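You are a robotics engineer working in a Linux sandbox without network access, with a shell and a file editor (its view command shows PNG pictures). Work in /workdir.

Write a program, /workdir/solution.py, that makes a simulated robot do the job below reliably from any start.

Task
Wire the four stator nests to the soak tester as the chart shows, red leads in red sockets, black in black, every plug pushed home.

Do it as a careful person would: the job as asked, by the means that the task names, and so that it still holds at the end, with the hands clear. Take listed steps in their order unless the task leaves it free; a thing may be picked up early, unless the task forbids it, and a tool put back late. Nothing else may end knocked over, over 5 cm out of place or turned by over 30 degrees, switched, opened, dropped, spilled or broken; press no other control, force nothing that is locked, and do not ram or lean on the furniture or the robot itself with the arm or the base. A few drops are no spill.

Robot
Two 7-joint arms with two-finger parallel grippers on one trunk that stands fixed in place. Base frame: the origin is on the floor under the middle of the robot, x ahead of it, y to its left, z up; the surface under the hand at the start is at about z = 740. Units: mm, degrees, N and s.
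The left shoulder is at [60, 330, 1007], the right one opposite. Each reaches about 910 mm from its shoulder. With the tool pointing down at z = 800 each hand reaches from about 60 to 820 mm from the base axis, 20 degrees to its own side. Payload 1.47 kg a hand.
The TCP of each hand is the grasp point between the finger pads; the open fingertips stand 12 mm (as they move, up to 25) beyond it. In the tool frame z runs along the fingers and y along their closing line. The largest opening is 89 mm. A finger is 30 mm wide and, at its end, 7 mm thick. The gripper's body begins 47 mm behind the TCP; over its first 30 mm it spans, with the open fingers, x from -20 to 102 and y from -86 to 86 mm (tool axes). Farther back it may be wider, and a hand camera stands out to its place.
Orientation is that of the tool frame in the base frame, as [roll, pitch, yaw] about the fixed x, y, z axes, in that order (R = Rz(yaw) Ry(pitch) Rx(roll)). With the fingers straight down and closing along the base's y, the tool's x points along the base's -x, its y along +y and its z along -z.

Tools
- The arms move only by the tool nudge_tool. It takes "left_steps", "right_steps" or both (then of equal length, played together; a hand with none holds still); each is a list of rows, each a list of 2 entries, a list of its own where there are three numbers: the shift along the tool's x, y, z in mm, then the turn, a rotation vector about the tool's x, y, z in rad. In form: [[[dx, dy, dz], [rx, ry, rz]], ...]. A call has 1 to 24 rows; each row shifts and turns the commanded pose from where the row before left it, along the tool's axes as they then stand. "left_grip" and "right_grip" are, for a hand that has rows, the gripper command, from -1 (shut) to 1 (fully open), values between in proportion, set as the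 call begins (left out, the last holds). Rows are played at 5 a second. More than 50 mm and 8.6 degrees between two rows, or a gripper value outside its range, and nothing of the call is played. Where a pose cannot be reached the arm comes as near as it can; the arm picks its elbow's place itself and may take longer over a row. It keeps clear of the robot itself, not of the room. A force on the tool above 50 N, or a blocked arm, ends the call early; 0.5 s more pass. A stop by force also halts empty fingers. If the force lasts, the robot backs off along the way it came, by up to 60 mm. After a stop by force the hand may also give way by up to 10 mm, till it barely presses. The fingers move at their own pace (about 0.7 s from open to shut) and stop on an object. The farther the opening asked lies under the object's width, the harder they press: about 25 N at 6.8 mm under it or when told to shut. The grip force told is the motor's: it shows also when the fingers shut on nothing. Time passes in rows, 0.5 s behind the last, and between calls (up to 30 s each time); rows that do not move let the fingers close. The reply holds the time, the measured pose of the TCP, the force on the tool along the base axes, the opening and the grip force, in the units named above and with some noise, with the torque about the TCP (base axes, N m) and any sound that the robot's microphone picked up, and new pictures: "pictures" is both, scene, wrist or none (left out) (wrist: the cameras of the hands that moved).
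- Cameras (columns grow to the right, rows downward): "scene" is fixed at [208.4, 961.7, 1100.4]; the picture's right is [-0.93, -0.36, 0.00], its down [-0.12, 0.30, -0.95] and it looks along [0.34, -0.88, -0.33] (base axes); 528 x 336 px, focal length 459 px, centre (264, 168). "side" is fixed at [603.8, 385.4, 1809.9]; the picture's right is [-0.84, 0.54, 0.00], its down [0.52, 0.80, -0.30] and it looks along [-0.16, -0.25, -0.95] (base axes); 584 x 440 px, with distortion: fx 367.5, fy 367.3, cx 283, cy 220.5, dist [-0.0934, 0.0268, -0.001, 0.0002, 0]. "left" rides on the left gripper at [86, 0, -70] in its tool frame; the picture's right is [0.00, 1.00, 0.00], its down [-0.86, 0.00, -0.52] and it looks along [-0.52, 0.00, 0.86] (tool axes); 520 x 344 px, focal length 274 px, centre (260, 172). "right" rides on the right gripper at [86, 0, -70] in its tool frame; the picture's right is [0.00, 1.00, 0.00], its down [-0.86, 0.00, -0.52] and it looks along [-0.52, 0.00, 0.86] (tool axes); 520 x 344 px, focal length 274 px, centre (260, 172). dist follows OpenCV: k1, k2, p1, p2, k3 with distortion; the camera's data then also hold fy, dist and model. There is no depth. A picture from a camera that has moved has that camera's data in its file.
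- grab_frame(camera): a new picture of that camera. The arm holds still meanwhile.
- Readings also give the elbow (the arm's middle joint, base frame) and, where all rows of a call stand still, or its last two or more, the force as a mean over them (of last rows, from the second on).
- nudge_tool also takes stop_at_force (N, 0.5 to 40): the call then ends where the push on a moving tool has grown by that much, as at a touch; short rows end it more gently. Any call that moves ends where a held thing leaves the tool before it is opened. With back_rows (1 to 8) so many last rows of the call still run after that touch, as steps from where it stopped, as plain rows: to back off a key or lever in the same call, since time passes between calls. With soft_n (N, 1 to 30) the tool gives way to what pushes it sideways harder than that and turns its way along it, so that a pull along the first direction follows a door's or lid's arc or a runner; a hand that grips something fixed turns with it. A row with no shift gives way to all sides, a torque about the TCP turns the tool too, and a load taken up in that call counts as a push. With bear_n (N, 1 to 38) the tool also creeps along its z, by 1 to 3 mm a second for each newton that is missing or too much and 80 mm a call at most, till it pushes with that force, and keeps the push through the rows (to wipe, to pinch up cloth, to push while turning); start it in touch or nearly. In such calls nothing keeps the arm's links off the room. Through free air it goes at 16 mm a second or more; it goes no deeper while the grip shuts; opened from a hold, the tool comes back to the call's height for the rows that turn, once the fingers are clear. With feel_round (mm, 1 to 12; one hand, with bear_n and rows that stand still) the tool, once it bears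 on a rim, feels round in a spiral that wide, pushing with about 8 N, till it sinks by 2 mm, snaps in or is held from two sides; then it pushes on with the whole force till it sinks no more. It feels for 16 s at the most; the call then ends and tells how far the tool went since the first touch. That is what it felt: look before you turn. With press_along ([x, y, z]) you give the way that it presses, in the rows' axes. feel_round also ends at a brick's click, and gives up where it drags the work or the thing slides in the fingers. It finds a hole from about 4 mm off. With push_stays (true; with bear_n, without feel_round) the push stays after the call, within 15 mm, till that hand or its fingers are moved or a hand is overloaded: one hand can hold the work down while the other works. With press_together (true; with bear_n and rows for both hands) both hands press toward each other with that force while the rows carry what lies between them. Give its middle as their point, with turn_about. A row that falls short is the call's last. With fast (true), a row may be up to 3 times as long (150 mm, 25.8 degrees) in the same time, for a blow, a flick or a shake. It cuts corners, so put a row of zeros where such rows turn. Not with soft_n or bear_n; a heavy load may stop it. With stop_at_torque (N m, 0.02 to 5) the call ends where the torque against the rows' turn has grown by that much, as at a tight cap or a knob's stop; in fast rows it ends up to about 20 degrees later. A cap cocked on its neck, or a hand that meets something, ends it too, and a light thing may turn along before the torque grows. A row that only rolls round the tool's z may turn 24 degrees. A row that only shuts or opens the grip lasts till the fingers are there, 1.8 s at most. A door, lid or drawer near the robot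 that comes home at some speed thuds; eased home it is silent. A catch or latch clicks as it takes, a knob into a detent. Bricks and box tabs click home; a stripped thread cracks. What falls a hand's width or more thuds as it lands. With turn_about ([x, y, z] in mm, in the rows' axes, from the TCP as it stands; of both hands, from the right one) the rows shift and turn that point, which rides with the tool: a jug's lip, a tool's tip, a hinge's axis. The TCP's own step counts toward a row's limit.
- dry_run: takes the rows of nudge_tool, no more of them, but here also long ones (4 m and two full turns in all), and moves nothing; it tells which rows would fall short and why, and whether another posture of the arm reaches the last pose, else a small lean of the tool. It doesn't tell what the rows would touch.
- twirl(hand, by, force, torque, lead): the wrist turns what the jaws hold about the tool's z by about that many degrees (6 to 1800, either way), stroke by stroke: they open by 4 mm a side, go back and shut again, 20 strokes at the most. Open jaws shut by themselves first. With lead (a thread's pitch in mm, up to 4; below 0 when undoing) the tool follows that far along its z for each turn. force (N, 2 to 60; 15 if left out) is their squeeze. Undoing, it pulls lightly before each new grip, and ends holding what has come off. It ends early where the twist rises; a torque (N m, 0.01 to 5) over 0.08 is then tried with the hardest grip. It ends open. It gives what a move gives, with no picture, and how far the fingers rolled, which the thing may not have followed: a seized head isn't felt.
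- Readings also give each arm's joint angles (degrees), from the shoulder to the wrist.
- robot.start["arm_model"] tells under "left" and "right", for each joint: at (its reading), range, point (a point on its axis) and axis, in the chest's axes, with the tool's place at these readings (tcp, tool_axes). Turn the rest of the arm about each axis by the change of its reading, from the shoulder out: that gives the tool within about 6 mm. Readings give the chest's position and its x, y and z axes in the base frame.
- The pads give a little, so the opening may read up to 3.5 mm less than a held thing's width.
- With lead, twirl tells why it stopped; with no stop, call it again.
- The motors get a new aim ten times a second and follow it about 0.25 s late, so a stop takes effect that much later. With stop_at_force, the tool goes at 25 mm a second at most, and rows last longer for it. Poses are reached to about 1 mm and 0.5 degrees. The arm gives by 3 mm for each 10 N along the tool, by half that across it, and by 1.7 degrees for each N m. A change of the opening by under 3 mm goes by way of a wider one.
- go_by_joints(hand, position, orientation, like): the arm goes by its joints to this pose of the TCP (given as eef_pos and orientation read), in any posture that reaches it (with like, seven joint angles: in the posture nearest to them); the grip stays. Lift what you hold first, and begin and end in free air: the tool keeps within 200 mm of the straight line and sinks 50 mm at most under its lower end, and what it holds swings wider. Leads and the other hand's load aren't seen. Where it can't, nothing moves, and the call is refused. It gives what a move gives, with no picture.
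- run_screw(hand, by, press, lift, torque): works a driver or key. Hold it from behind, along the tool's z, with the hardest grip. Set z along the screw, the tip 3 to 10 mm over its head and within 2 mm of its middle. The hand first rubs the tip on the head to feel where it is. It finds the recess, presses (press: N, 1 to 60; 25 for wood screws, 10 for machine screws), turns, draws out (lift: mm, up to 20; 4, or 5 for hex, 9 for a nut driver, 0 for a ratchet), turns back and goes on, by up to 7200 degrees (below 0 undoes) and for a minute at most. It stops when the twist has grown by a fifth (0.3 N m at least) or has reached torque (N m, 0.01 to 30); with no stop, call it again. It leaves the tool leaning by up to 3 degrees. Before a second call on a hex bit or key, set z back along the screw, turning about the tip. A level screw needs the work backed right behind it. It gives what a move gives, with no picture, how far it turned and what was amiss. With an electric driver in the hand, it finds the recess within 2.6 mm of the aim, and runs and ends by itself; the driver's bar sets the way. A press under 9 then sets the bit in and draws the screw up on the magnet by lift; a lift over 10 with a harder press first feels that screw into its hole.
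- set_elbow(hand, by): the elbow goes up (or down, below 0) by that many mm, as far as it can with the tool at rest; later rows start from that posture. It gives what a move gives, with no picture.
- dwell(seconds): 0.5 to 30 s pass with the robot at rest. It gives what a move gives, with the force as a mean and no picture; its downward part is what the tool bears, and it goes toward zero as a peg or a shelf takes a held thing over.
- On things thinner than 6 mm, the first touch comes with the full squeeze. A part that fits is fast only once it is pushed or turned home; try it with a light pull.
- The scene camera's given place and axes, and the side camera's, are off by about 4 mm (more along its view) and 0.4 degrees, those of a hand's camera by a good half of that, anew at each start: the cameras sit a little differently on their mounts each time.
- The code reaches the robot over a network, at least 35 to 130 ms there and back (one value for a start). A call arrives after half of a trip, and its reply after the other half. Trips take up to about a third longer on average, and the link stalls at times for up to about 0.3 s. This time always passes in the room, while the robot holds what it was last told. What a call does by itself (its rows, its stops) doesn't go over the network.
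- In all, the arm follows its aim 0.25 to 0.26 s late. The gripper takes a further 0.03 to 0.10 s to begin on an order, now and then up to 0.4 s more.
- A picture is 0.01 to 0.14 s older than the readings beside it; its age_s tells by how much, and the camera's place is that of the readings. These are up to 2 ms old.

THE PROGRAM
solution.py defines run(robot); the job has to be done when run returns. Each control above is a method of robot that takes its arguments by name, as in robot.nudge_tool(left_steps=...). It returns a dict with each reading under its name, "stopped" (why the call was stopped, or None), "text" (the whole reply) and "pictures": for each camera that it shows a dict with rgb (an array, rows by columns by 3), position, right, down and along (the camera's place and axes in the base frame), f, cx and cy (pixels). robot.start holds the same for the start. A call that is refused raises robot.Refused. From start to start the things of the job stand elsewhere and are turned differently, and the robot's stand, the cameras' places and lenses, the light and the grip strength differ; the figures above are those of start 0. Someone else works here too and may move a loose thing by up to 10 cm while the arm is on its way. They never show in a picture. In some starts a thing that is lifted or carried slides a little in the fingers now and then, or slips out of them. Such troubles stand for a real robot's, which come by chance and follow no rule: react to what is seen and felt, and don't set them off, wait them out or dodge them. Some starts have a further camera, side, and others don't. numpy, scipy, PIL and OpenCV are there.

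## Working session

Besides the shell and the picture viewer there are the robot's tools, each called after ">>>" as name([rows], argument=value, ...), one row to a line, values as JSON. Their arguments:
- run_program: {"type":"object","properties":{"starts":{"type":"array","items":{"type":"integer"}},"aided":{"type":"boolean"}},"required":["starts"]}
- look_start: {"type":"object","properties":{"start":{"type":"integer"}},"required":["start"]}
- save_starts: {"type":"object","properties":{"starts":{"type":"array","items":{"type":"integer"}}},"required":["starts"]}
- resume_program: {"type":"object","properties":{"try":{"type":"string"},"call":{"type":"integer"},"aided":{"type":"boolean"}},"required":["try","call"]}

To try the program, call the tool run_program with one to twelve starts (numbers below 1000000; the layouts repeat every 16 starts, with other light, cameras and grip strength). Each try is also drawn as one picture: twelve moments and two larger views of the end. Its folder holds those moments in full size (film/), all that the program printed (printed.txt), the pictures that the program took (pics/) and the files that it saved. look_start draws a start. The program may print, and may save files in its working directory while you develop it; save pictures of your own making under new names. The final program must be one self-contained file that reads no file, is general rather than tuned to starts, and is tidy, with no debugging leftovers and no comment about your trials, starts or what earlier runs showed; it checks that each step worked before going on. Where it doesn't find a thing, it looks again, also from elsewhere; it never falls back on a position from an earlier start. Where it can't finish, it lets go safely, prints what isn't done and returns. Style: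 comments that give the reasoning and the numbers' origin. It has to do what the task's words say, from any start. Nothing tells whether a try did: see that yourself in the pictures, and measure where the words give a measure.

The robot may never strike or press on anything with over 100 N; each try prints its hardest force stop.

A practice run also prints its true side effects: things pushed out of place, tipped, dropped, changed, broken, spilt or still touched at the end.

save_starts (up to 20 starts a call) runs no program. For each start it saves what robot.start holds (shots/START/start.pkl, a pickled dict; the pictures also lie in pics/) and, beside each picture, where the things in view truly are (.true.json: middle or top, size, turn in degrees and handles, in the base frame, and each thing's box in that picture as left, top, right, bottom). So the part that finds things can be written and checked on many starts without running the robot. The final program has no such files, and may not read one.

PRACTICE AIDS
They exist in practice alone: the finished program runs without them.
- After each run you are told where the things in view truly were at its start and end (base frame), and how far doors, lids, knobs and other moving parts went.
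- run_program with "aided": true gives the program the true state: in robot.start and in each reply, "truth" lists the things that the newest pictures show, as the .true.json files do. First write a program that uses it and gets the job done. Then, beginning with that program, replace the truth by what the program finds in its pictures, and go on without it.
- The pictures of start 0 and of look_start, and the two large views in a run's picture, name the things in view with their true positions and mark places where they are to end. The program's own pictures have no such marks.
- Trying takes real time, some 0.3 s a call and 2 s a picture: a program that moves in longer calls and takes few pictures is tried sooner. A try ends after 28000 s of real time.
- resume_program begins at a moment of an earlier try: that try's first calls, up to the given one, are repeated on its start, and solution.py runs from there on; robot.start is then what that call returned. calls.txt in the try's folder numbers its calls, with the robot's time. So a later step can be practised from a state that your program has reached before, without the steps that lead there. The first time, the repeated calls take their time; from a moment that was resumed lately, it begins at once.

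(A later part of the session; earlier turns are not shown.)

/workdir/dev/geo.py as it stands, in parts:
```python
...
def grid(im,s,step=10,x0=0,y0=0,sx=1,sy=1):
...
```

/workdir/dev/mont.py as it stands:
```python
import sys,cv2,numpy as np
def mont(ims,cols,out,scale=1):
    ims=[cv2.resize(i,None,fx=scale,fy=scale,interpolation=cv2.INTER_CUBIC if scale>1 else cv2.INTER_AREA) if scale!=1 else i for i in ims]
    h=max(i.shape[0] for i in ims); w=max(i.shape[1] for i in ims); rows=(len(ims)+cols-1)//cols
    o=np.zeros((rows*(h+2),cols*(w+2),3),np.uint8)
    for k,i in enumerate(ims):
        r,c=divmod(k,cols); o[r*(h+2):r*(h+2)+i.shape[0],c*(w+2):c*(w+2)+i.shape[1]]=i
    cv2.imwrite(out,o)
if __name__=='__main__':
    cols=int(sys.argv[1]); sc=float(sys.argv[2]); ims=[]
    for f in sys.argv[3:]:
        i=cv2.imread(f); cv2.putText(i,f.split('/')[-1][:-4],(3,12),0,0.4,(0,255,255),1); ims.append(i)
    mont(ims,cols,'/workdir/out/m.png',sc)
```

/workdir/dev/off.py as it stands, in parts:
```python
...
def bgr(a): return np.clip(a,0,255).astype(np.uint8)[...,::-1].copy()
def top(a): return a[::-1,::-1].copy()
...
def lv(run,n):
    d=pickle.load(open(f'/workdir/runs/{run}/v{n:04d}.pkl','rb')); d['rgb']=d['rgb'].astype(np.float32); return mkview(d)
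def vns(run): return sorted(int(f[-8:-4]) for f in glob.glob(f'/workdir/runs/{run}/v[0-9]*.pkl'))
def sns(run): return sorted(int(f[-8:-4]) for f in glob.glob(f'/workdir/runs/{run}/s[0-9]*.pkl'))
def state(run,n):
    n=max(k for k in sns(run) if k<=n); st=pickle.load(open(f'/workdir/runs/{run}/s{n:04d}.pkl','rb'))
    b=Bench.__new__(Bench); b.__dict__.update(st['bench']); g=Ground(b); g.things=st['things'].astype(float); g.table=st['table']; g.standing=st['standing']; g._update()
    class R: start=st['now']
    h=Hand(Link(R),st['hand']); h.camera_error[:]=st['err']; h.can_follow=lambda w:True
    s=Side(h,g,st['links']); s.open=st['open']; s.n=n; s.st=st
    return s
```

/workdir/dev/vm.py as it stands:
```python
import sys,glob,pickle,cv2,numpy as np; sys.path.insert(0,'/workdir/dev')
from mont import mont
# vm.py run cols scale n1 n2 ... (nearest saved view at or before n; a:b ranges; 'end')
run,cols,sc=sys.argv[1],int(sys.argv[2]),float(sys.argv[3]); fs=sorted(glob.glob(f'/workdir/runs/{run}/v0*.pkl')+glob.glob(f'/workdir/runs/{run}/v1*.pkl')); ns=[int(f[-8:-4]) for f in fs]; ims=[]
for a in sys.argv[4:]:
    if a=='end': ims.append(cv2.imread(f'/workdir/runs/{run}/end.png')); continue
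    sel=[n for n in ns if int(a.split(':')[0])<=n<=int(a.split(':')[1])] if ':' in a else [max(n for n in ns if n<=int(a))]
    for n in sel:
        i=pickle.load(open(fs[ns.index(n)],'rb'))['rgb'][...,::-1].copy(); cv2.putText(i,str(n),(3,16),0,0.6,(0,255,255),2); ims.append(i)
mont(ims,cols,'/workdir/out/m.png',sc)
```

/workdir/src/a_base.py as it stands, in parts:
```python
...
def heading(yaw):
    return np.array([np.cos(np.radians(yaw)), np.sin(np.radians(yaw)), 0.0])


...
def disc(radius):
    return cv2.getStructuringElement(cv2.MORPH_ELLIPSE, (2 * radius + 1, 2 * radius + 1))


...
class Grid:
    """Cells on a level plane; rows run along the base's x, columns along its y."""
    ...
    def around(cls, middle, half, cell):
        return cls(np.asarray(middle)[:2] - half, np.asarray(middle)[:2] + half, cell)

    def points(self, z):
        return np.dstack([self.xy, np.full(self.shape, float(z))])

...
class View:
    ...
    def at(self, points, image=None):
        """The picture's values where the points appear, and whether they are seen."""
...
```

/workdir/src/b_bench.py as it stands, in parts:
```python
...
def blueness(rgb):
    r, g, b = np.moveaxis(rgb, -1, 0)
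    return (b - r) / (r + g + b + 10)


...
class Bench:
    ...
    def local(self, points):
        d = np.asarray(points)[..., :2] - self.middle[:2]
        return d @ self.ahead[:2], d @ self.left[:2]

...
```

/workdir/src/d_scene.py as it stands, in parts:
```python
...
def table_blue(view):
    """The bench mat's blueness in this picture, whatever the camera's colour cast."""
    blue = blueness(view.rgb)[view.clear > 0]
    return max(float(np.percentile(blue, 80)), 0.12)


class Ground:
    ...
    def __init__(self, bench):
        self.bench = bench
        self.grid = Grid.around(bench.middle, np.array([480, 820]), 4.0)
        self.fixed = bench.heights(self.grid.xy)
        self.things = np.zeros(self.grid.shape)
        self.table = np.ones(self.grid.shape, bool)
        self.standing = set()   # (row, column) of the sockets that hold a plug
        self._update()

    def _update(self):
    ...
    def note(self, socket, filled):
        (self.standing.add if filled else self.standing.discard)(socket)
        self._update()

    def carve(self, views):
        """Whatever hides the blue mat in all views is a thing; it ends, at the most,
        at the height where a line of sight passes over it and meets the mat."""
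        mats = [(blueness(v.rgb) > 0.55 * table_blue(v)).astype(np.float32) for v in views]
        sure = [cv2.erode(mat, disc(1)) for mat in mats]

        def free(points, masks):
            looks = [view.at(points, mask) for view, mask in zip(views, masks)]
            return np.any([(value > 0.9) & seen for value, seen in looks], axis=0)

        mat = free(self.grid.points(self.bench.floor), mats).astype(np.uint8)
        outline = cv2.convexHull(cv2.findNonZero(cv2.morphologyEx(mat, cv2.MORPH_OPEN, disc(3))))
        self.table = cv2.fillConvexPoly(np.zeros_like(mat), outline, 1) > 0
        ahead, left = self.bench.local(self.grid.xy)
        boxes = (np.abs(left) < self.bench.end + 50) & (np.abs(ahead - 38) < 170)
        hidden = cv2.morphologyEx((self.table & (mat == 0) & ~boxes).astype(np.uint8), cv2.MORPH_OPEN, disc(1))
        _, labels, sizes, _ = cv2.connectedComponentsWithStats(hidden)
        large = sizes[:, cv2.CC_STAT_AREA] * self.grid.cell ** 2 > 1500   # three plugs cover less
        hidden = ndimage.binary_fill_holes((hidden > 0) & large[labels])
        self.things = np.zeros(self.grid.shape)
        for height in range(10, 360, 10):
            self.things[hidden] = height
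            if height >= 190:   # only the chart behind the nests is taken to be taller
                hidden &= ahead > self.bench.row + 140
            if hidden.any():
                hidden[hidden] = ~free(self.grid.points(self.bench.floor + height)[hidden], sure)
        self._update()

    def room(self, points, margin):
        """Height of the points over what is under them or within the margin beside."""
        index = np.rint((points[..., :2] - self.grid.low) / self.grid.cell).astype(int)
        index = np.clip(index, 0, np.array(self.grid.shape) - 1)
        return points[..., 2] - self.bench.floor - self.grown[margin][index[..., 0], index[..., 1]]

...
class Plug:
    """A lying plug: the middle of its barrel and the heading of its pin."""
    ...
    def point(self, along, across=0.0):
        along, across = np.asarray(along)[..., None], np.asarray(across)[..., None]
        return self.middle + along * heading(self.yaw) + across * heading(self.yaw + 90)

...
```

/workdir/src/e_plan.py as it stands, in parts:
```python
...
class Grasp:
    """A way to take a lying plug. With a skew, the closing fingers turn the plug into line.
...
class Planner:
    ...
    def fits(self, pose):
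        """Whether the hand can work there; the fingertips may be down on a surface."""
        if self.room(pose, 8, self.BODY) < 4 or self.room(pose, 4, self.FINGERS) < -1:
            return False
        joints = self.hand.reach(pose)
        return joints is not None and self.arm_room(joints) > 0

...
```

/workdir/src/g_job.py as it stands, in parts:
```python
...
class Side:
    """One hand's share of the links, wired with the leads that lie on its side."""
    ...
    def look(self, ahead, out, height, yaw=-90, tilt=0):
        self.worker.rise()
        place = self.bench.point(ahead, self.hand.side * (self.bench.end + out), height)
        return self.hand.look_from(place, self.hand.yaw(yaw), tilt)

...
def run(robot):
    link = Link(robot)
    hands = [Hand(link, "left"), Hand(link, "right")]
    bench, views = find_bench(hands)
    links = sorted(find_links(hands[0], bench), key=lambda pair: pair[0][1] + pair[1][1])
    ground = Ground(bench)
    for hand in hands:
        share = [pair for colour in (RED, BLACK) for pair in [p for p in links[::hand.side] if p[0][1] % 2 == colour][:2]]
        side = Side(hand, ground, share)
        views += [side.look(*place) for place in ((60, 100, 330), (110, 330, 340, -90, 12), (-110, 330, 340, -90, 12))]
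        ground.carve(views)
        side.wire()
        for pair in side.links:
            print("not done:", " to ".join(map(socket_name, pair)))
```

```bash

    def fits(self, pose):
        """Whether the hand can work there; the fingertips may be down on a surface."""
        if self.room(pose, 8, self.BODY) < 4 or self.room(pose, 4, self.FINGERS) < -1:
            return False
        joints = self.hand.reach(pose)
        return joints is not None and self.arm_room(joints) > 0

    def through(self, stops, hold=None):
        """The way through the stops, if it is within reach and no tighter than at its ends; else None."""
        points = np.vstack([self.FINGERS, self.BODY] + ([hold.points()] if hold else []))
        wanted = min(12, self.room(stops[0], 16, points), self.room(stops[-1], 16, points)) - 1
        legs = [leg for leg in zip(stops, stops[1:]) if np.any(leg[0][0] != leg[1][0])]
        if any(self.room(pose, 4, points) < -1 or self.room(pose, 16, points) < wanted
               for leg in legs for pose in self.hand.between(*leg, 12, 5)):
            return None
        joints = self.hand.reach(stops[0])
        joints = self.hand.joints if joints is None else joints
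        for pose in (pose for leg in legs for pose in self.hand.between(*leg, 70, 20)):
            joints = self.hand.arm.solve(pose, joints)
            if joints is None or self.arm_room(joints) < 0:
                return None
        return [pose for leg in legs for pose in self.hand.between(*leg, 500, 45)]

    def route(self, start, goal, hold=None):
        """A way to the goal: straight, or else up, over and down, as low as will do; or None."""
        way = self.through([start, goal], hold)
        for rise in (0, 35, 70, 120, 190):
            level = max(start[0][2], goal[0][2]) + rise
            way = way or self.through([start, *[(np.append(p[:2], level), a) for p, a in (start, goal)], goal], hold)
        return way

    def approach(self, grasp):
        """A way from where the hand is to a look at the plug, just past the fingertips; or None."""
        if self.fits(grasp.pose) and self.hand.reach(grasp.above(30)) is not None:
            for height, back in ((35, 45), (50, 25), (70, 0)):
                look = grasp.above(height, back)
                way = self.fits(look) and self.route(self.hand.pose, look)
                if way and self.route(look, grasp.above(15)) and self.hand.can_follow(way + [grasp.pose]):
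                    return way
        return None

    def stances(self, socket, hold, best, avoid=()):
        """Headings of the camera with which the hand can push a plug home, the nearest to the best first."""
        found = []
        for twist in range(-210, 141, 10):
            yaw = self.hand.yaw(twist)
            home, entry = (hold.upright(yaw, self.bench.sockets[socket] + h * UP) for h in (-PIN, ENTRY))
            if self.fits(home) and self.hand.reach(entry) is not None:
                # The camera had better not come down on a standing plug's cord.
                cost = abs(twist - best) / 60 + max(0.0, 8 - self.room(home, 16, self.BODY)) / 25
                found.append((cost + sum(abs(wrap(yaw - other)) < 25 for other in avoid), yaw))
        return [yaw for _, yaw in sorted(found)]

    def hanging(self, place):
        """A pose in which the held lead's other plug hangs over the place, 45 behind the TCP; or None."""
        for yaw in map(self.hand.yaw, (-100, -80, -60, -40)):
            pose = np.append(place[:2], self.bench.floor + HANG) + 45 * heading(yaw), tool_axes(yaw, LEAN)
            if self.hand.reach((pose[0] + [25, 0, 0], pose[1])) is not None:
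                return pose
        return None
E
cat > src/f_work.py <<'E'


# ------------------------------------------------------------- the handwork

class Worker:
    """One hand's steps with a plug: take it, set it right in the fingers, put it in, pull it out."""

    CAGE = 17.0   # an opening in which a barrel is free but cannot turn away

    def __init__(self, hand, ground):
        self.hand, self.ground, self.bench = hand, ground, ground.bench
        self.plan = Planner(hand, ground)
        self.hold = None   # of the plug in the fingers

    def go(self, goal):
        way = self.plan.route(self.hand.pose, goal, self.hold)
        if not way:
            raise Trouble("there is no clear way")
        self.hand.move(*way)

    def rise(self, height=240):
        """Up to where the hand is over everything on the bench, the cords' arches too."""
        place, axes = self.hand.pose
        goal = np.append(place[:2], self.bench.floor + height)
        while place[2] < goal[2] - 20 and self.hand.reach((goal, axes)) is None and goal[0] > place[0] - 120:
            goal[0] -= 15
        if place[2] < goal[2] - 20:
            self.hand.move((goal, axes))

    def check_held(self):
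        if self.hand.opening < 2 * PLUG_RADIUS - 3:   # a barrel reads 12.3
            self.hold = None
            raise Trouble("the plug has slipped out of the fingers")

    def touch_down(self, grasp):
        """From 15 over the grasp down to the bench, then just off it; False if something is in the way."""
        self.hand.settle(grasp.above(15), 0.8)
        self.hand.shift(-17 * UP, step=2.5, stop_at_force=3)
        high = self.hand.pose[0][2] - grasp.pose[0][2]
        say("touch", round(high, 1))
        self.hand.shift((0.8 + max(self.hand.force[2], 0) / 4) * UP, rest=0)
        return high < 4.5

    def take(self, grasp, way):
        """Look again from close by, for the aim and as the lead may have moved; then grip."""
        hand = self.hand
        hand.move(*way, opening=grasp.opening)
        for _ in range(2):
            close = Survey(self.ground, [hand.look()], grasp.plug.middle, (75, 75))
            same = [p for p in close.plugs(grasp.plug.colour, 0.35) if p.matches(grasp.plug, 16, 30)]
            if not same:
                raise Trouble("the plug is not where it was seen")
            say("close", same[0].middle - grasp.plug.middle, round(wrap(same[0].yaw - grasp.plug.yaw)), round(same[0].score, 2))
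            turned = Grasp(same[0], grasp.lean, grasp.skew)
            grasp = turned if self.plan.fits(turned.pose) else Grasp(same[0], grasp.lean, wrap(grasp.yaw - same[0].yaw))
            self.go(grasp.above(15))
            if self.touch_down(grasp):
                return self.close_on(grasp)
            hand.shift(10 * UP, rest=0)
            hand.move(way[-1])
        raise Trouble("a finger comes down on something")

    def close_on(self, grasp):
        """Grip and lift. At the full lean the hand first shifts along the plug till it sits right."""
        hand = self.hand
        for _ in range(4):
            hand.grip(0)
            if not 5 < hand.opening < 2 * PLUG_RADIUS + 3:
                break
            slip = self.slip(grasp) if grasp.lean == LEAN else 0.0
            if abs(slip) < 1.7 and hand.opening > 2 * PLUG_RADIUS - 2:
                place, axes = hand.pose
                tip = place + axes @ grasp.hold.tip + slip * grasp.pin
                self.hold = Hold((place, axes), np.append(tip[:2], grasp.plug.middle[2]), heading(yaw_of(axes[:, 1]) + 90))
                hand.move((place + 30 * UP, axes))
                return self.check_held()
            hand.grip(self.CAGE)
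            hand.shift(slip * grasp.pin, step=5)
        raise Trouble(f"the fingers do not close well on the plug ({hand.opening:.1f} mm)")

    def slip(self, grasp):
        """How much farther than meant the plug lies out of the fingers, from its outline on the mat."""
        view, (place, axes) = self.hand.look(), self.hand.pose
        tip = np.append((place + axes @ grasp.hold.tip)[:2], grasp.plug.middle[2])
        along, across = np.arange(-36, 24, 0.25), np.arange(-5.375, 5.5, 0.25)
        rgb, _ = view.at(Plug(None, tip, grasp.yaw).point(along[:, None], across))
        width = ramp(blueness(rgb) / table_blue(view), 0.75, 0.35).sum(1) / 4
        # The barrel's rim, seen from behind, covers 2 mm of the pin. Other things can only add width.
        outline = np.repeat([11.0, 4.5, 0.0], [40, 48, 20])
        excess = np.lib.stride_tricks.sliding_window_view(width, len(outline)) - outline
        misfit = np.maximum(0.4 * excess, -excess).mean(1)
        say("slip", along[misfit.argmin() + 88], round(float(misfit.min()), 2), round(self.hand.opening, 1))
        if misfit.min() > 1.5:
            raise Trouble("the plug cannot be made out between the fingers")
        return along[misfit.argmin() + 88]

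    def set_down(self, goal, lean):
        """Lay the held plug at the goal and loosen the grip; the fingers stay round it."""
        down = Grasp(goal, lean)
        self.go(down.above(15))
        self.check_held()
        touched = self.touch_down(down)
        self.hand.grip(self.CAGE)
        self.hold = None
        return touched

    def regrip(self, goal, lean):
        """Bring the hand to the full lean while the plug lies between the loose fingers."""
        if not self.set_down(goal, lean):
            raise Trouble("the plug cannot be laid down")
        self.hand.move(*[Grasp(goal, step).above(1.5) for step in np.linspace(lean, LEAN, 10)[1:]])
        self.hand.settle(Grasp(goal).above(0.8), 0.7)
        self.close_on(Grasp(goal))

    def put_in(self, socket, yaw, sweep):
        """From over the socket: enter, push till the plug snaps home, let go."""
        hand, hold, hole = self.hand, self.hold, self.bench.sockets[socket]

        def over(height, aside=0.0):
            return hold.upright(yaw, hole + height * UP + aside)

        hand.move(over(HOVER))
        self.check_held()
        sweep = socket_pixel(hand.look(), hole, 4) is None or sweep
        hand.move(over(2))
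        hand.settle(over(2), 0.5)
        if sweep:   # a cord may lie across the socket: the pin circles it to push that aside
            hand.move(*[over(2, 13 * heading(yaw + a)) for a in range(0, 406, 45)], over(2))
            hand.settle(over(2), 0.5)
        self.check_held()
        for push, search in ((16, 5), (22, 8)):   # a plug snaps at about 11 N
            reply = hand.play([hand.STILL] * 3, bear_n=push, feel_round=search, press_along=hold.axis.tolist())
            say("feel", hand.pose[0] - over(0)[0], "snap" in reply["text"], "sweep" * sweep, (reply["stopped"] or "")[28:70])
            if "snap" in reply["text"]:
                self.ground.note(socket, True)
                return self.let_go()
            hand.look()
        hand.shift(25 * UP, step=4)
        hand.move(over(ENTRY))
        raise Trouble("the plug does not snap home")

    def let_go(self):
        hand = self.hand
        hand.grip(OPENING)
        self.hold = None
        place, axes = hand.pose
        hand.move((place + 25 * UP - 15 * axes[:, 2], axes), (place + 60 * UP - 25 * axes[:, 2], axes))

    def pull_out(self, socket, best):
        """Take a plug out of its socket, held as for putting it in."""
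        hand, hole = self.hand, self.bench.sockets[socket]
        hold = Grasp(Plug(None, hole, 0)).hold
        self.ground.note(socket, False)
        try:
            for yaw in self.plan.stances(socket, hold, best)[:4]:
                entry, home = (hold.upright(yaw, hole + h * UP) for h in (ENTRY, -PIN))
                self.rise()
                hand.travel((entry[0] + 80 * UP, entry[1]), OPENING)
                hand.move((home[0] + 45 * UP, home[1]))
                hand.settle((home[0] + 45 * UP, home[1]), 0.8)
                if not hand.shift(-45 * UP, step=5, stop_at_force=6)["stopped"]:
                    hand.settle(home)
                    hand.grip(0)
                    if abs(hand.opening - 2 * PLUG_RADIUS) < 2:
                        self.hold = hold
                        hand.shift(25 * UP, step=4)
                        hand.move(entry)
                        return self.check_held()
                self.let_go()
            raise Trouble("the plug in the socket cannot be gripped")
        except Trouble:
            self.ground.note(socket, self.hold is None)
            raise
E
python3 - <<'E'
p='/workdir/src/g_job.py'; s=open(p).read()
a=s.index('class Side:'); b=s.index('def find_bench(')
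s=s[:a]+'''class Side:
    """One hand's share of the links, wired with the leads that lie on its side."""

    def __init__(self, hand, ground, links):
        self.hand, self.ground, self.bench = hand, ground, ground.bench
        self.worker = Worker(hand, ground)
        self.plan = self.worker.plan
        # The outer socket comes first: the lead's other plug can then lie on the bench beside the boxes.
        self.links = [tuple(sorted(link, key=lambda socket: hand.side * socket[1])) for link in links]
        self.open = None      # the link whose first plug is in
        self.resting = []     # the other leads' plugs, as they lay when that link was begun
        self.missed = []      # the plugs, as they lay, with which a step failed
        self.tried = {}       # for each socket, the stances in which its plug did not go home
        self.survey = self.busy = None

    def look(self, ahead, out, height, yaw=-90, tilt=0):
        self.worker.rise()
        place = self.bench.point(ahead, self.hand.side * (self.bench.end + out), height)
        return self.hand.look_from(place, self.hand.yaw(yaw), tilt)

    def look_about(self, wide):
        """Two pictures, as the fingers hide a part of each; two more if the last step failed."""
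        places = [(0, 130, 320), (0, 260, 320)] + wide * [(130, 150, 330, -70), (-150, 150, 330, -110)]
        middle = self.bench.point(0, self.hand.side * (self.bench.end + 180))
        self.survey = Survey(self.ground, [self.look(*place) for place in places], middle, (350, 260))

    def plugs(self, colour):
        """The lying plugs of a colour, joined to leads by their cords and by the way
        a lead lies untouched: plugs side by side, 38 apart."""
        plugs = self.survey.plugs(colour)
        ends = [(p.point(-BARREL / 2 - RELIEF), p.yaw, CORD - 50) for p in plugs]
        if self.open is not None:
            top = self.bench.sockets[self.open[0]] + (BARREL + RELIEF) * UP
            for eye in [view.placed()[0] for view in self.survey.views]:
                ends.append((eye + (top - eye) * (eye[2] - self.survey.level) / (eye[2] - top[2]), None, 150))
        traces = [self.survey.follow(plug, ends) for plug in plugs]
        bonds = []
        for (i, a), (j, b) in itertools.combinations(enumerate(plugs), 2):
            along, across = ((b.middle - a.middle) @ heading(a.yaw + q) for q in (0, 90))
            twins = abs(wrap(a.yaw - b.yaw)) < 15 and abs(along) < 12 and abs(abs(across) - 38) < 8
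            bonds.append((max(traces[i][j][0], traces[j][i][0]) + 0.6 * twins, i, j))
        for plug, trace in zip(plugs, traces):
            plug.wired = max([evidence for evidence, _ in trace[len(plugs):]], default=0.0)
        for bond, i, j in sorted(bonds, reverse=True):
            a, b = plugs[i], plugs[j]
            if a.partner is None and b.partner is None and bond > max(0.55, a.wired, b.wired):
                a.partner, b.partner, a.cord, b.cord = b, a, traces[i][j][1], traces[j][i][1]
        return plugs

    def stance(self, link):
        """The camera's heading for both plugs of a link that leaves their cord without twist:
        across the link, on the robot's side. A twisted cord flops over the sockets."""
        return self.hand.side * yaw_of(self.bench.sockets[link[1]] - self.bench.sockets[link[0]]) - 105

    def crowded(self, place):
        return float(self.survey.grid.sample(self.busy, place, outside=1.0))

    def places(self, plug):
        """Free places to lay a plug where the hand fits at its full lean, the least trouble first.
        A cord springs back unless it runs straight back from the plug."""
        bench, found = self.bench, []
        anchor = plug.point(-150) if self.open is None else bench.sockets[self.open[0]]
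        for ahead, out, yaw in itertools.product(range(-200, 201, 20), range(80, 261, 20), range(-135, 136, 15)):
            goal = Plug(plug.colour, bench.point(ahead, self.hand.side * (bench.end + out), PLUG_RADIUS), yaw)
            cord = (goal.middle - anchor)[:2]
            bend = abs(wrap(goal.yaw - yaw_of(cord)))
            if self.open is None or (190 < np.linalg.norm(cord) < 260 and bend < 50):
                found.append((np.linalg.norm(goal.middle - plug.middle) / 150 + bend / 60, goal))
        crowds = self.survey.grid.sample(self.busy, [goal.middle for _, goal in found], outside=1.0)
        ranked = (found[i][1] for i in np.argsort([cost for cost, _ in found] + 20 * crowds))
        return (goal for goal in ranked if all(self.plan.fits(Grasp(goal).above(0, back)) for back in (10, -15)))

    def get(self, plug):
        """Take the plug so that it can be put in: at the full lean where that fits, or else
        more upright, to carry it to a better place and regrip there. False if it cannot be reached."""
        survey, self.busy = self.survey, self.survey.busy(plug)
        misses = sum(plug.matches(other, 15, 20) for other in self.missed)
        grasps = [Grasp(plug, lean, skew) for lean in (LEAN, 40, 20, 0, -25) for skew in (0, 15, -15, 30, -30, 45, -45)]
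        grasps.sort(key=lambda g: (g.skew / 25) ** 2 + 10 * g.clutter(survey)
                    + (misses % 2 * 3 if g.lean == LEAN else 1.2 + abs(g.lean - 10) / 100))
        goals = None
        for grasp in grasps:
            way = self.plan.approach(grasp)
            if way is None:
                continue
            if grasp.lean == LEAN:
                say("TAKE", plug.middle[:2].round(), round(plug.yaw), "skew", grasp.skew, "clutter", round(grasp.clutter(survey), 2))
                self.missed.append(plug)
                self.worker.take(grasp, way)
                return True
            goals = goals or list(itertools.islice(self.places(plug), 10))
            for goal in goals:
                down = Grasp(goal, grasp.lean)
                carry = self.plan.fits(down.pose) and self.plan.route(grasp.above(30), down.above(15), grasp.hold)
                if carry and self.hand.can_follow(way + [grasp.pose] + carry + [down.pose, Grasp(goal).pose]):
                    say("FETCH", plug.middle[:2].round(), round(plug.yaw), grasp.lean, grasp.skew, "to", goal.middle[:2].round(), goal.yaw)
                    self.missed.append(plug)
                    self.worker.take(grasp, way)
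                    self.worker.regrip(goal, grasp.lean)
                    return True
        return False

    def landings(self, socket):
        """Places for a lead's free plug to come down, the best first. It will lie about 210
        from the socket, pointing away from it; there the mat should be free and the hand should fit."""
        hole, found = self.bench.sockets[socket], []
        for twist in range(40, 131, 10):
            yaw = self.hand.yaw(twist)
            plug = Plug(None, np.append((hole + 210 * heading(yaw))[:2], self.survey.level), yaw)
            fitting = np.mean([self.plan.fits(Grasp(plug, LEAN, skew).pose) for skew in (-20, 0, 20)])
            crowd = np.mean([self.crowded(plug.point(along, across)) for along in (-15, 15) for across in (-15, 15)])
            found.append((15 * crowd - fitting + abs(twist - 70) / 90, twist, plug.point(40)))
        return [place for _, _, place in sorted(found)]

    def carry_in(self, link, socket, ways):
        """Put the held plug in, by the first of the ways (lists of poses) that the arm can follow."""
        hand, hold, tried = self.hand, self.worker.hold, self.tried.setdefault(socket, [])
        for yaw in self.plan.stances(socket, hold, self.stance(link), tried)[:8]:
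            entry, home = (hold.upright(yaw, self.bench.sockets[socket] + h * UP) for h in (ENTRY, -PIN - 5))
            for stops in ways(yaw):
                way = self.plan.through([hand.pose, *stops, entry], hold)
                if way and hand.can_follow(way + [home]):
                    say("CARRY", socket_name(socket), "psi", yaw, len(stops))
                    hand.move(*way, step=30, angle=7.5)
                    self.worker.check_held()
                    tried.append(yaw)
                    return self.worker.put_in(socket, yaw, sweep=len(tried) > 1)
        raise Trouble(f"there is no way to socket {socket_name(socket)}")

    def begin(self, link):
        """Lift the held lead clear of all others, let its free plug down on a free place, put the held one in."""
        hand, place = self.hand, self.hand.pose[0]
        for landing in self.landings(link[0]):
            hang = self.plan.hanging(landing)
            if hang is None:
                continue
            tops = (self.plan.hanging(place + share * (landing - place)) for share in (0, 0.25, 0.5, 0.75, 1))
            top = next(pose for pose in tops if pose is not None)
            way = self.plan.through([hand.pose, (place + 60 * UP, hand.pose[1]), top], self.worker.hold)
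            if way and hand.can_follow(way + [hang]):
                say("SPREAD", landing[:2].round(), round(yaw_of(landing - self.bench.sockets[link[0]])), "top", top[0].round())
                hand.move(*way)
                # Twelve rows last two swings of the hanging plug, which leaves it at rest.
                hand.move(hang, step=np.linalg.norm(hang[0] - hand.pose[0]) / 11.5)
                self.worker.check_held()
                self.carry_in(link, link[0], lambda yaw: [[]])
                self.open = link
                return
        raise Trouble("the lead cannot be lifted")

    def finish(self, link):
        """Put the held second plug in. It passes high over the first, which lifts the cord clear of all other plugs."""
        (place, axes), hold, first = self.hand.pose, self.worker.hold, self.bench.sockets[link[0]]

        def ways(yaw):
            for height, lean in itertools.product((200, 140), (20, LEAN)):
                lifted = place + 0.3 * (first - place) + 130 * UP, tool_axes(yaw_of(axes[:, 1]) + 90, lean)
                yield [(place + 50 * UP, axes), lifted, hold.upright(yaw, first + height * UP)]

        self.carry_in(link, link[1], ways)
        self.links.remove(link)
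        self.open = None

    def first_plug(self):
        plugs, tasks = [p for colour in {link[0][1] % 2 for link in self.links} for p in self.plugs(colour)], []
        for plug in plugs:
            lead = [p.point(np.arange(-24, 28, 4))[:, :2] for p in (plug, plug.partner) if p]
            lead = np.vstack(lead + ([] if plug.cord is None else [plug.cord]))
            over = self.survey.mean[1 - plug.colour] - self.survey.mean[plug.colour]
            cost = (min((self.survey.grid.sample(over, lead) > 0.4).sum(), 3) + 2 * (plug.partner is None) - plug.score
                    + 10 * Grasp(plug).clutter(self.survey) + 1.5 * (not self.plan.fits(Grasp(plug).pose))
                    + sum(plug.matches(other, 15, 20) for other in self.missed))
            for link in self.links:
                if link[0][1] % 2 == plug.colour:
                    # Leads near their socket first, which clears the mat there; the outermost sockets last.
                    way = np.linalg.norm(plug.middle - self.bench.sockets[link[0]] - 70 * self.bench.ahead)
                    tasks.append((cost + way / 100 + 0.5 * (link[0][1] in (0, 7)) - 0.5 * link[0][0], plug, link))
        for _, plug, link in sorted(tasks, key=lambda task: task[0]):
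            if self.get(plug):
                self.resting = [p for p in plugs if p is not plug and p is not plug.partner]
                return self.begin(link)
        raise Trouble("no plug that is wanted is seen within reach")

    def second_plug(self, last_resort):
        link, first = self.open, self.bench.sockets[self.open[0]]
        plugs = self.plugs(link[0][1] % 2)
        loose = [p for p in plugs if p.partner is None and np.linalg.norm(p.middle - first) < CORD + 10
                 and not any(p.matches(other, 5, 10) for other in self.resting)]
        say("loose", [(round(np.linalg.norm(p.middle - first)), round(p.score, 2), round(float(p.wired), 2)) for p in loose], "of", len(plugs))
        plug = max(loose, key=lambda p: p.wired + p.score, default=None)
        if plug is not None and sum(plug.matches(other, 15, 20) for other in self.missed) < 3 and self.get(plug):
            return self.finish(link)
        if not last_resort:
            raise Trouble("the lead's other plug is not seen within reach")
        say("PULL OUT")
        self.busy = self.survey.busy(plug or Plug(None, first, 0))
        self.worker.pull_out(link[0], self.stance(link))
        self.open = None
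        self.begin(link)

    def put_away(self):
        """After a failed step: lay a held plug down on the mat, and get the fingers clear."""
        worker = self.worker
        if worker.hold is not None and self.hand.opening > 2 * PLUG_RADIUS - 3:
            place, axes = self.hand.pose
            lean = 90 - np.degrees(np.arctan2(worker.hold.axis[0], worker.hold.axis[2]))
            lean = np.degrees(np.arctan2(worker.hold.axis[2], worker.hold.axis[0]))
            first = self.bench.sockets[self.open[0]] if self.open else place
            for goal in itertools.islice(self.places(Plug(None, place, self.hand.yaw(70))), 8):
                down = Grasp(goal, lean)
                high = np.append(first[:2], self.bench.floor + 200), tool_axes(yaw_of(axes[:, 1]) + 90, 0)
                way = self.plan.through([self.hand.pose, high, down.above(130), down.above(15)], worker.hold)
                if way and self.hand.can_follow(way):
                    self.hand.move(*way[:-1])
                    worker.set_down(goal, lean)
                    break
        worker.let_go()

    def step(self, failures):
        self.look_about(wide=failures > 0)
        if self.open is None:
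            self.first_plug()
        else:
            self.second_plug(last_resort=failures > 0)

    def wire(self):
        failures = 0
        for _ in range(30):
            if not self.links or failures > 5:
                break
            try:
                self.step(failures)
                failures = 0
            except Trouble as trouble:
                failures += 1
                say("TROUBLE", trouble)
                try:
                    self.put_away()
                except Trouble as trouble:
                    say("TROUBLE again", trouble)
                    self.worker.let_go()
        self.worker.rise()
        self.hand.park()


'''+s[b:]
s=s.replace('''            lean = 90 - np.degrees(np.arctan2(worker.hold.axis[0], worker.hold.axis[2]))
''','')
open(p,'w').write(s)
E
cat > dev/dbg.py <<'E'


# ---- development only
import pickle as _pk, time as _tm
_S={'n':0,'link':None,'t0':_tm.time(),'cpu':_tm.process_time()}
RESUME=None
def say(*a):
    l=_S['link']
    print('[%d %.0f]'%(_S['n'],l.now['t'] if l else 0),*[(np.round(x,1).tolist() if isinstance(x,np.ndarray) else x) for x in a])
def _vd(v):
    d=dict(v.__dict__); d['rgb']=d['rgb'].astype(np.uint8); return d
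_call=Link.call
def _c(self,control,**k):
    _S['link']=self; _S['n']+=1
    r=_call(self,control,**k)
    t=r.get('text','')
    with open('log.txt','a') as f:
        if control=='dry_run': f.write('%d dry %s\n'%(_S['n'],'ok' if 'fall short' not in t else t[:300].replace('\n',' | ')))
        elif control!='grab_frame':
            h='right' if ('right_steps' in k or k.get('hand')=='right') else 'left'
            f.write('%d %.1f %s %s n=%d %s %s F%s w%s J%s %s\n'%(_S['n'],r['t'],control[:5],h[0],len(k.get(h+'_steps',[])),r[h+'_eef_pos'],r[h+'_orientation'],r[h+'_ft_force'],r[h+'_grip_width'],np.round(r[h+'_joint angles']).astype(int).tolist(),' | '.join(l for l in t.split('\n') if 'heard' in l or 'stopped' in l or 'reach' in l)))
    if control!='dry_run':
        for l in t.split('\n'):
            if ('heard' in l and l.strip()!='heard: snap') or 'out of reach' in l: say('!!',l[:200])
    return r
Link.call=_c
_look=Hand.look
def _l(self):
    v=_look(self); v.n=_S['n']; v.who=self.name; _pk.dump(_vd(v),open('v%04d.pkl'%_S['n'],'wb')); return v
Hand.look=_l
_hi=Hand.__init__
def _h(self,link,name):
    _hi(self,link,name); _S.setdefault('hands',{}).setdefault(name,self)
Hand.__init__=_h
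_step=Side.step
def _s(self,*a):
    g=self.ground; b=g.bench; _S['bench']=b
    pl=lambda L:[(p.colour,p.middle,p.yaw) for p in L]
    st=dict(bench=b.__dict__,things=g.things.astype(np.int16),table=g.table,standing=set(g.standing),links=list(self.links),open=self.open,hand=self.hand.name,err=self.hand.camera_error.copy(),errs={k:h.camera_error.copy() for k,h in _S['hands'].items()},resting=pl(self.resting),missed=pl(self.missed),tried=self.tried,now={k:v for k,v in self.hand.link.now.items() if k not in('pictures','truth')})
    _pk.dump(st,open('s%04d.pkl'%_S['n'],'wb'))
    return _step(self,*a)
Side.step=_s
def _load(robot,run_,n):
    st=_pk.load(open('/workdir/runs/%s/s%04d.pkl'%(run_,n),'rb')); _S['n']=n
    link=Link(robot); link.now={**st['now'],**link.now}; _S['link']=link
    hs={k:Hand(link,k) for k in('left','right')}
    for k in hs: hs[k].camera_error[:]=st['errs'][k]
    b=Bench.__new__(Bench); b.__dict__.update(st['bench']); g=Ground(b); g.things=st['things'].astype(float); g.table=st['table']; g.standing=st['standing']; g._update()
    s=Side(hs[st['hand']],g,st['links']); s.open=st['open']; s.tried=st['tried']; s.resting=[Plug(*p) for p in st['resting']]; s.missed=[Plug(*p) for p in st['missed']]
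    _S['bench']=b
    return s
_run=run
def run(robot):
    try:
        if RESUME: RESUME[2](_load(robot,*RESUME[:2]))
        else: _run(robot)
    finally:
        try:
            h=_S['hands']['left']; b=_S['bench']; h.park(); _S['hands']['right'].park()
            v=h.look_from(b.point(-190,0,250),180,28); cv2.imwrite('end.png',v.rgb[::-1,::-1,::-1].astype(np.uint8)); h.park()
        except Exception as e: print('end',e)
        print('real %.0f s, cpu %.0f'%(_tm.time()-_S['t0'],_tm.process_time()-_S['cpu']))
E
dev/build.sh
cat > dev/t7.py <<'E'
exec(open('/workdir/dev/off.py').read())
L=[('009_start7',n) for n in (44,89,116,144,166,190,236,264,297)]+[('009_start9',n) for n in (41,116,144,173,276,304,322)]
for r,n in L:
    v=lv(r,n)
    class H: pose=(v.tcp,v.tool); opening=12; look=lambda s:v
    w=Worker.__new__(Worker); w.hand=H()
    print(n,end=' '); w.slip(Grasp(Plug(0,[0,0,746.],yaw_of(v.tool[:,1])+90)))
for r,n,p in (('009_start9',59,(678,340,16)),('009_start7',313,(795,-268,-6))):
    s=state(r,n); pl=Plug(0,[p[0],p[1],746.],p[2]); print([(k,s.plan.fits(Grasp(pl,60,k).pose),round(s.plan.room(Grasp(pl,60,k).pose,4,s.plan.BODY))) for k in (0,15,-15,30,-30)])
for r,n in (('009_start9',34),('009_start7',36)):
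  s=state(r,n)
  for sock in ((0,0),(0,1),(1,0),(1,1)):
    s.ground.note(sock,True)
    for rr in (200,220,250):
        print(sock,rr,' '.join(''.join('#' if s.plan.fits(Grasp(Plug(0,np.r_[(s.bench.sockets[sock]+rr*heading(t))[:2],746],t),60,k).pose) else '.' for k in (-30,-15,0,15,30)) for t in range(30,141,10)))
    s.ground.note(sock,False)
E
python3 dev/t7.py
```

```text
44 slip 0.0 0.19 12
89 slip -1.25 0.29 12
116 slip 0.75 0.15 12
144 slip 2.5 0.73 12
166 slip -3.25 0.45 12
190 slip -2.5 0.25 12
236 slip 1.25 0.21 12
264 slip 2.5 0.17 12
297 slip 1.5 0.19 12
41 slip -1.0 0.26 12
116 slip -0.5 0.21 12
144 slip 2.75 0.19 12
173 slip 1.25 0.4 12
276 slip -0.5 0.57 12
304 slip 3.25 0.32 12
322 slip 5.5 0.61 12
[(0, False, -47), (15, False, -67), (-15, False, -122), (30, False, -67), (-30, False, -130)]
[(0, False, -67), (15, False, -47), (-15, False, -68), (30, np.True_, 14), (-30, False, -68)]
(0, 0) 200 ..... ..... ..... ..... ..... ..... ..... #.... ##... #..#. #..#. #..#.
(0, 0) 220 ..... ..... ..... ..... ..... ..... ..... ..... ##... ###.. ####. #..#.
(0, 0) 250 ..... ..#.. ..... ..... ..... ..... ..... #.... ###.. ###.. ####. ####.
(0, 1) 200 ..... ..... ..... ..... ..... ..... ..... ..... ..... ..... ..... .....
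(0, 1) 220 ..... ..... ..... ..... ..... ..... ..... #.... #.... #...# #...# #...#
(0, 1) 250 ..... ..... ..... ..... ..... ..... ..... #.... ###.. #..#. ##.#. ##.##
(1, 0) 200 ..... ..... ..... .#... ..... ..... ..... ..... ..... ..... ..... .....
(1, 0) 220 ..... ..... ..... ..... ..#.. ..... ....# ..... ..... ..... ..... .....
(1, 0) 250 ..... ..... ..... ..#.. ..### ....# ..... ..... ..... ..... ..... .....
(1, 1) 200 ..... ..... ..... ..... ..... ..... ..... ..... ..... ..... ..... .....
(1, 1) 220 ..... ..... #.... #.... #.... ..... ..... ..... ..... ..... ..... .....
(1, 1) 250 ..... #.... ..... ##... .#... ..... ..... ..... ..... ..... ..... .....
(0, 0) 200 ..... ##... ##.#. ##.#. ...## ..### ...## ..... ..... ..... ..... #....
(0, 0) 220 .#... ###.. ###.. ##### .#### ..### ...## ..... ..... ..... ..... #....
(0, 0) 250 ..... .##.. ####. ##### ##### ..### ...## ...## ..... ..... #.... ##...
(0, 1) 200 ..... ..... #.... ..... ...#. ..... ....# ....# ..... ..... ..... .....
(0, 1) 220 ..... ..... #.... #.... ...#. ...## ....# ..... ..... ..... #.... #....
(0, 1) 250 ..... ..... ###.. ###.. ##### ..### ...## ..... ..... ..... ##... ##...
(1, 0) 200 #.... .#... ##... ##... ##... ##... ###.. ##..# ##.## .###. ..### .....
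(1, 0) 220 ..... ##... ##... ##... ###.. ###.. ##### ##### ##### ..##. ...## .....
(1, 0) 250 ..... ##... ##... ###.. ##### ##### ##### ##### .#### .#### ....# .....
(1, 1) 200 ..... ..... ..... ..... #.... #.... ..... .#... .#... ..... ..... .....
(1, 1) 220 ..... ..... #.... #.... #.... #.... #.... .#... .#... ..... ....# .....
(1, 1) 250 ..... ..... #.... ##... ##... ##... ###.. ###.# ##### ...## ..... .....
```

```bash
cd /workdir; cat > dev/t8.py <<'E'
exec(open('/workdir/dev/off.py').read())
ims=[]
for r,n in (('009_start9',34),('009_start9',107),('009_start7',36),('009_start7',228)):
    s=state(r,n); g=s.ground
    im=cv2.applyColorMap(np.clip(g.heights*1.3,0,255).astype(np.uint8),cv2.COLORMAP_TURBO); im[~g.table]=(90,90,90)
    ims.append(cv2.resize(top(im),None,fx=1.45,fy=1.45,interpolation=cv2.INTER_NEAREST))
mont(ims,2,'/workdir/out/m.png',1)
E
python3 dev/t8.py
```

```text
(no output)
```

View /workdir/out/m.png

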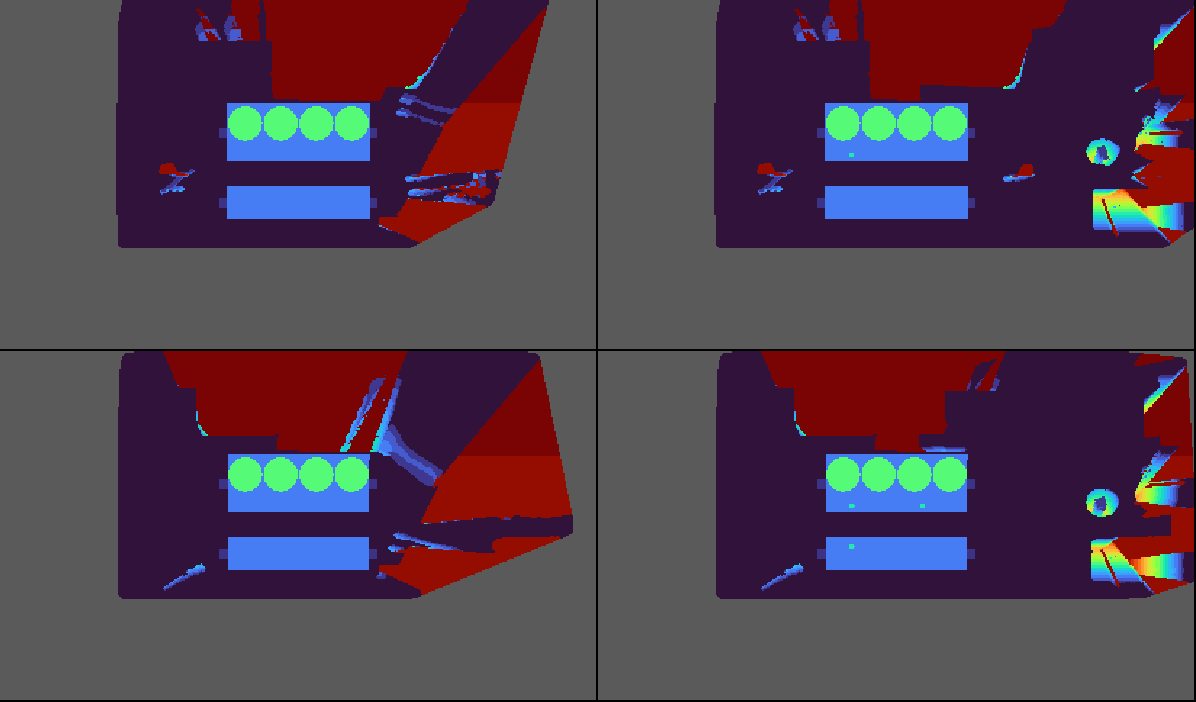

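```bash
cd /workdir; cat > dev/t9.py <<'E'
exec(open('/workdir/dev/off.py').read())
r='009_start9'; s=state(r,34); g=s.ground; ims=[]
print(vns(r)[:16], sns(r)[:3])
for n in [k for k in vns(r) if k<=34][-5:]+[vns(r)[3]]:
    v=lv(r,n); gr=Grid.around(s.bench.point(0,330),np.array([330,220]),1.6)
    rgb,seen=v.at(gr.points(740)); rel=blueness(rgb)/table_blue(v)
    a=bgr(rgb); a[~seen]=0; b=np.dstack([np.clip(rel*200,0,255)]*3).astype(np.uint8); b[rel<0.55]=(0,0,200); b[~seen]=0
    ims.append(np.vstack([top(a),top(b)]))
mont(ims,6,'/workdir/out/m.png',0.75)
E
python3 dev/t9.py
```

```text
[4, 7, 9, 11, 14, 16, 18, 20, 23, 25, 27, 30, 32, 34, 36, 41] [30, 54, 67]
```

View /workdir/out/m.png

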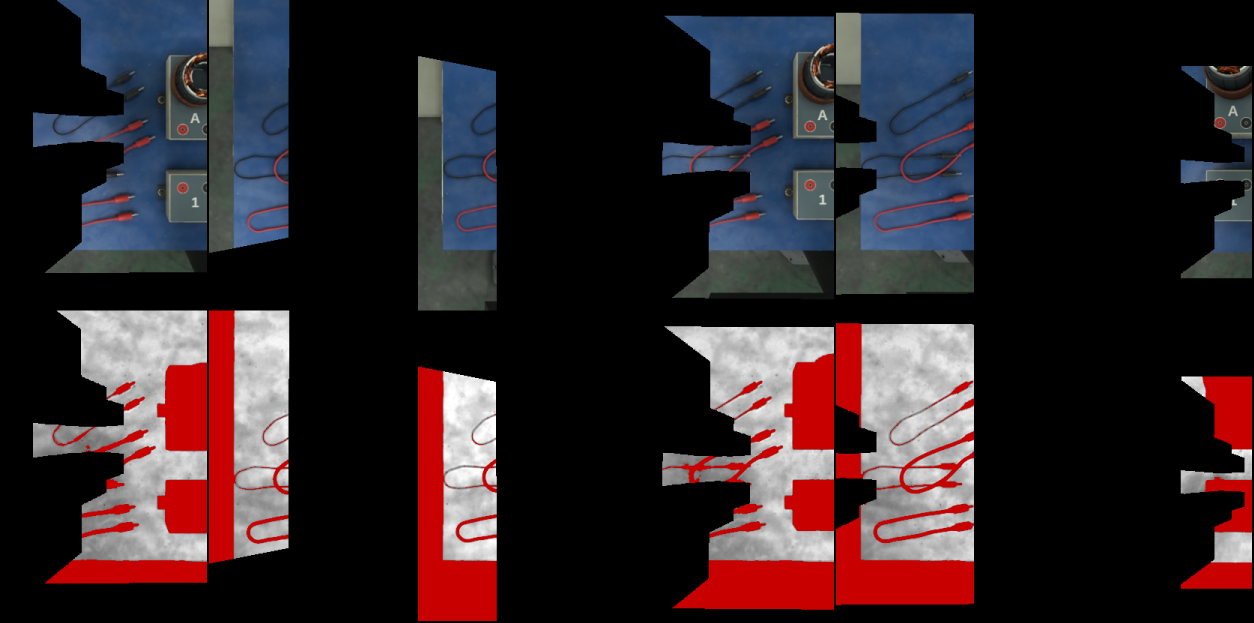

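```bash
cd /workdir; python3 - <<'E'
p='src/d_scene.py'; s=open(p).read()
a=s.index("        _, labels, sizes, _ = cv2.connectedComponentsWithStats(hidden)"); b=s.index("        self.things = np.zeros(self.grid.shape)\n        for height")
s=s[:a]+'''        hidden = ndimage.binary_fill_holes(hidden).astype(np.uint8)
        hidden = cv2.morphologyEx(hidden, cv2.MORPH_OPEN, disc(5)) > 0   # leads make no patch 44 across
        hidden = cv2.dilate(hidden.astype(np.uint8), disc(3)).astype(bool) & (mat == 0) & ~boxes | hidden
'''+s[b:]
open(p,'w').write(s)
p='src/g_job.py'; s=open(p).read()
s=s.replace('''        views += [side.look(*place) for place in ((60, 100, 330), (110, 330, 340, -90, 12), (-110, 330, 340, -90, 12))]
''','''        views += [side.look(*place) for place in Side.WIDE + Side.NEAR + Side.FAR]
''')
s=s.replace('''    def __init__(self, hand, ground, links):
        self.hand, self.ground, self.bench = hand, ground, ground.bench
        self.worker''','''    # Places to look from, as arguments of look. The fingers hide a part of each picture.
    NEAR = [(0, 130, 320), (0, 260, 320)]
    WIDE = [(-150, 170, 330, -110), (130, 170, 330, -70)]
    FAR = [(110, 350, 340, -90, 12), (-110, 350, 340, -90, 12)]

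    def __init__(self, hand, ground, links):
        self.hand, self.ground, self.bench = hand, ground, ground.bench
        self.worker''')
s=s.replace('''        """Two pictures, as the fingers hide a part of each; two more if the last step failed."""
        places = [(0, 130, 320), (0, 260, 320)] + wide * [(130, 150, 330, -70), (-150, 150, 330, -110)]
''','''        places = wide * self.WIDE + self.NEAR
''')
open(p,'w').write(s)
E
cat > dev/t7.py <<'E'
exec(open('/workdir/dev/off.py').read())
for r,n,p in (('009_start9',59,(678,340,16)),('009_start7',313,(795,-268,-6))):
    s=state(r,n); s.ground.things[:]=0; s.ground._update(); pl=Plug(0,[p[0],p[1],746.],p[2]); print(s.bench.local(pl.middle),[(k,s.plan.fits(Grasp(pl,60,k).pose),round(s.plan.room(Grasp(pl,60,k).pose,4,s.plan.BODY))) for k in (0,15,-15,30,-30)])
for r,n in (('009_start9',34),('009_start7',36)):
  s=state(r,n); s.ground.things[:]=0; print(s.bench.middle)
  for sock in ((0,0),(0,1),(1,0),(1,1)):
    s.ground.note(sock,True)
    for rr in (200,220,250):
        print(sock,rr,' '.join(''.join('#' if s.plan.fits(Grasp(Plug(0,np.r_[(s.bench.sockets[sock]+rr*heading(t))[:2],746],t),60,k).pose) else '.' for k in (-30,-15,0,15,30)) for t in range(30,141,10)))
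    s.ground.note(sock,False)
E
python3 dev/t7.py; python3 dev/vm.py 009_start9 3 0.8 59 62
```

```text
(np.float64(167.76826019236222), np.float64(268.4281262435746)) [(0, False, -47), (15, False, -67), (-15, np.True_, 14), (30, False, -67), (-30, np.True_, 14)]
(np.float64(234.57645667122634), np.float64(-239.3627368785413)) [(0, False, -67), (15, False, -47), (-15, False, -68), (30, np.True_, 14), (-30, False, -68)]
[510.11  71.65 770.02]
(0, 0) 200 #.... ##... ##.#. ##.#. ##.## ##### ##### ##### ##.## #..## #..## #..##
(0, 0) 220 #.... ###.. ###.. ##### .#### ##### ##### ##### ##### ##### ##### #..##
(0, 0) 250 ##... ###.. ####. ##### ##### ##### ##### ##### ##### ##### ##### #####
(0, 1) 200 ..... ..... #.... #.... ..... ..... ....# ....# ..... ..... ..... .....
(0, 1) 220 ..... ..... #.... #.... #..#. #..#. ....# #...# #...# #...# #...# #...#
(0, 1) 250 ..... #.... ##... ###.. ##### ##### ##### ##### ##### #..## ##.## ##.##
(1, 0) 200 #.... ##... ##... ##... ##... ###.. ###.. ###.# ##.## .#.## ...## ...##
(1, 0) 220 #.... ##... ##... ##... ###.. ###.. ##### ##### ##### ##### ..### ..###
(1, 0) 250 ##... ##... ##... ###.. ##### ##### ##### ##### ##### ##### ##### ..###
(1, 1) 200 ..... ..... ..... ..... ..... #.... ..... .#... ..... ..... ..... .....
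(1, 1) 220 ..... ..... #.... #.... #.... #.... #.... .#... .#... ....# ....# .....
(1, 1) 250 ..... #.... #.... ##... ##... ##... ###.. ##### ##### ..### ...## ....#
[560.73 -28.33 769.88]
(0, 0) 200 #.... ##... ##.#. ##.#. ##.## ##### ##### ##### ##.## #..## #..## #..##
(0, 0) 220 ##... ###.. ###.. ##### ##### ##### ##### ##### ##### ##### ##### #.###
(0, 0) 250 ##... ###.. ####. ##### ##### ##### ##### ##### ##### ##### ##### #####
(0, 1) 200 ..... ..... #.... #.... #..#. ..... ....# ....# ....# ..... ..... .....
(0, 1) 220 ..... ..... #.... #.... #..#. #..## #...# #...# #...# #...# #...# #...#
(0, 1) 250 ..... #.... ###.. ###.. ##### ##### ##### ##### ##### ##.## ##.## ##.##
(1, 0) 200 #.... ##... ##... ##... ##... ##... ###.. ##..# ##.## .###. ..### ...##
(1, 0) 220 #.... ##... ##... ##... ###.. ###.. ##### ##### ##### ####. ..### ..###
(1, 0) 250 ##... ##... ##... ###.. ##### ##### ##### ##### ##### ##### ##### ..###
(1, 1) 200 ..... ..... ..... ..... #.... #.... ..... .#... .#... ..... ..... .....
(1, 1) 220 ..... ..... #.... #.... #.... #.... #.... .#... .#... ..... ....# .....
(1, 1) 250 ..... #.... #.... ##... ##... ##... ###.. ###.# ##### ..### ...## ....#
```

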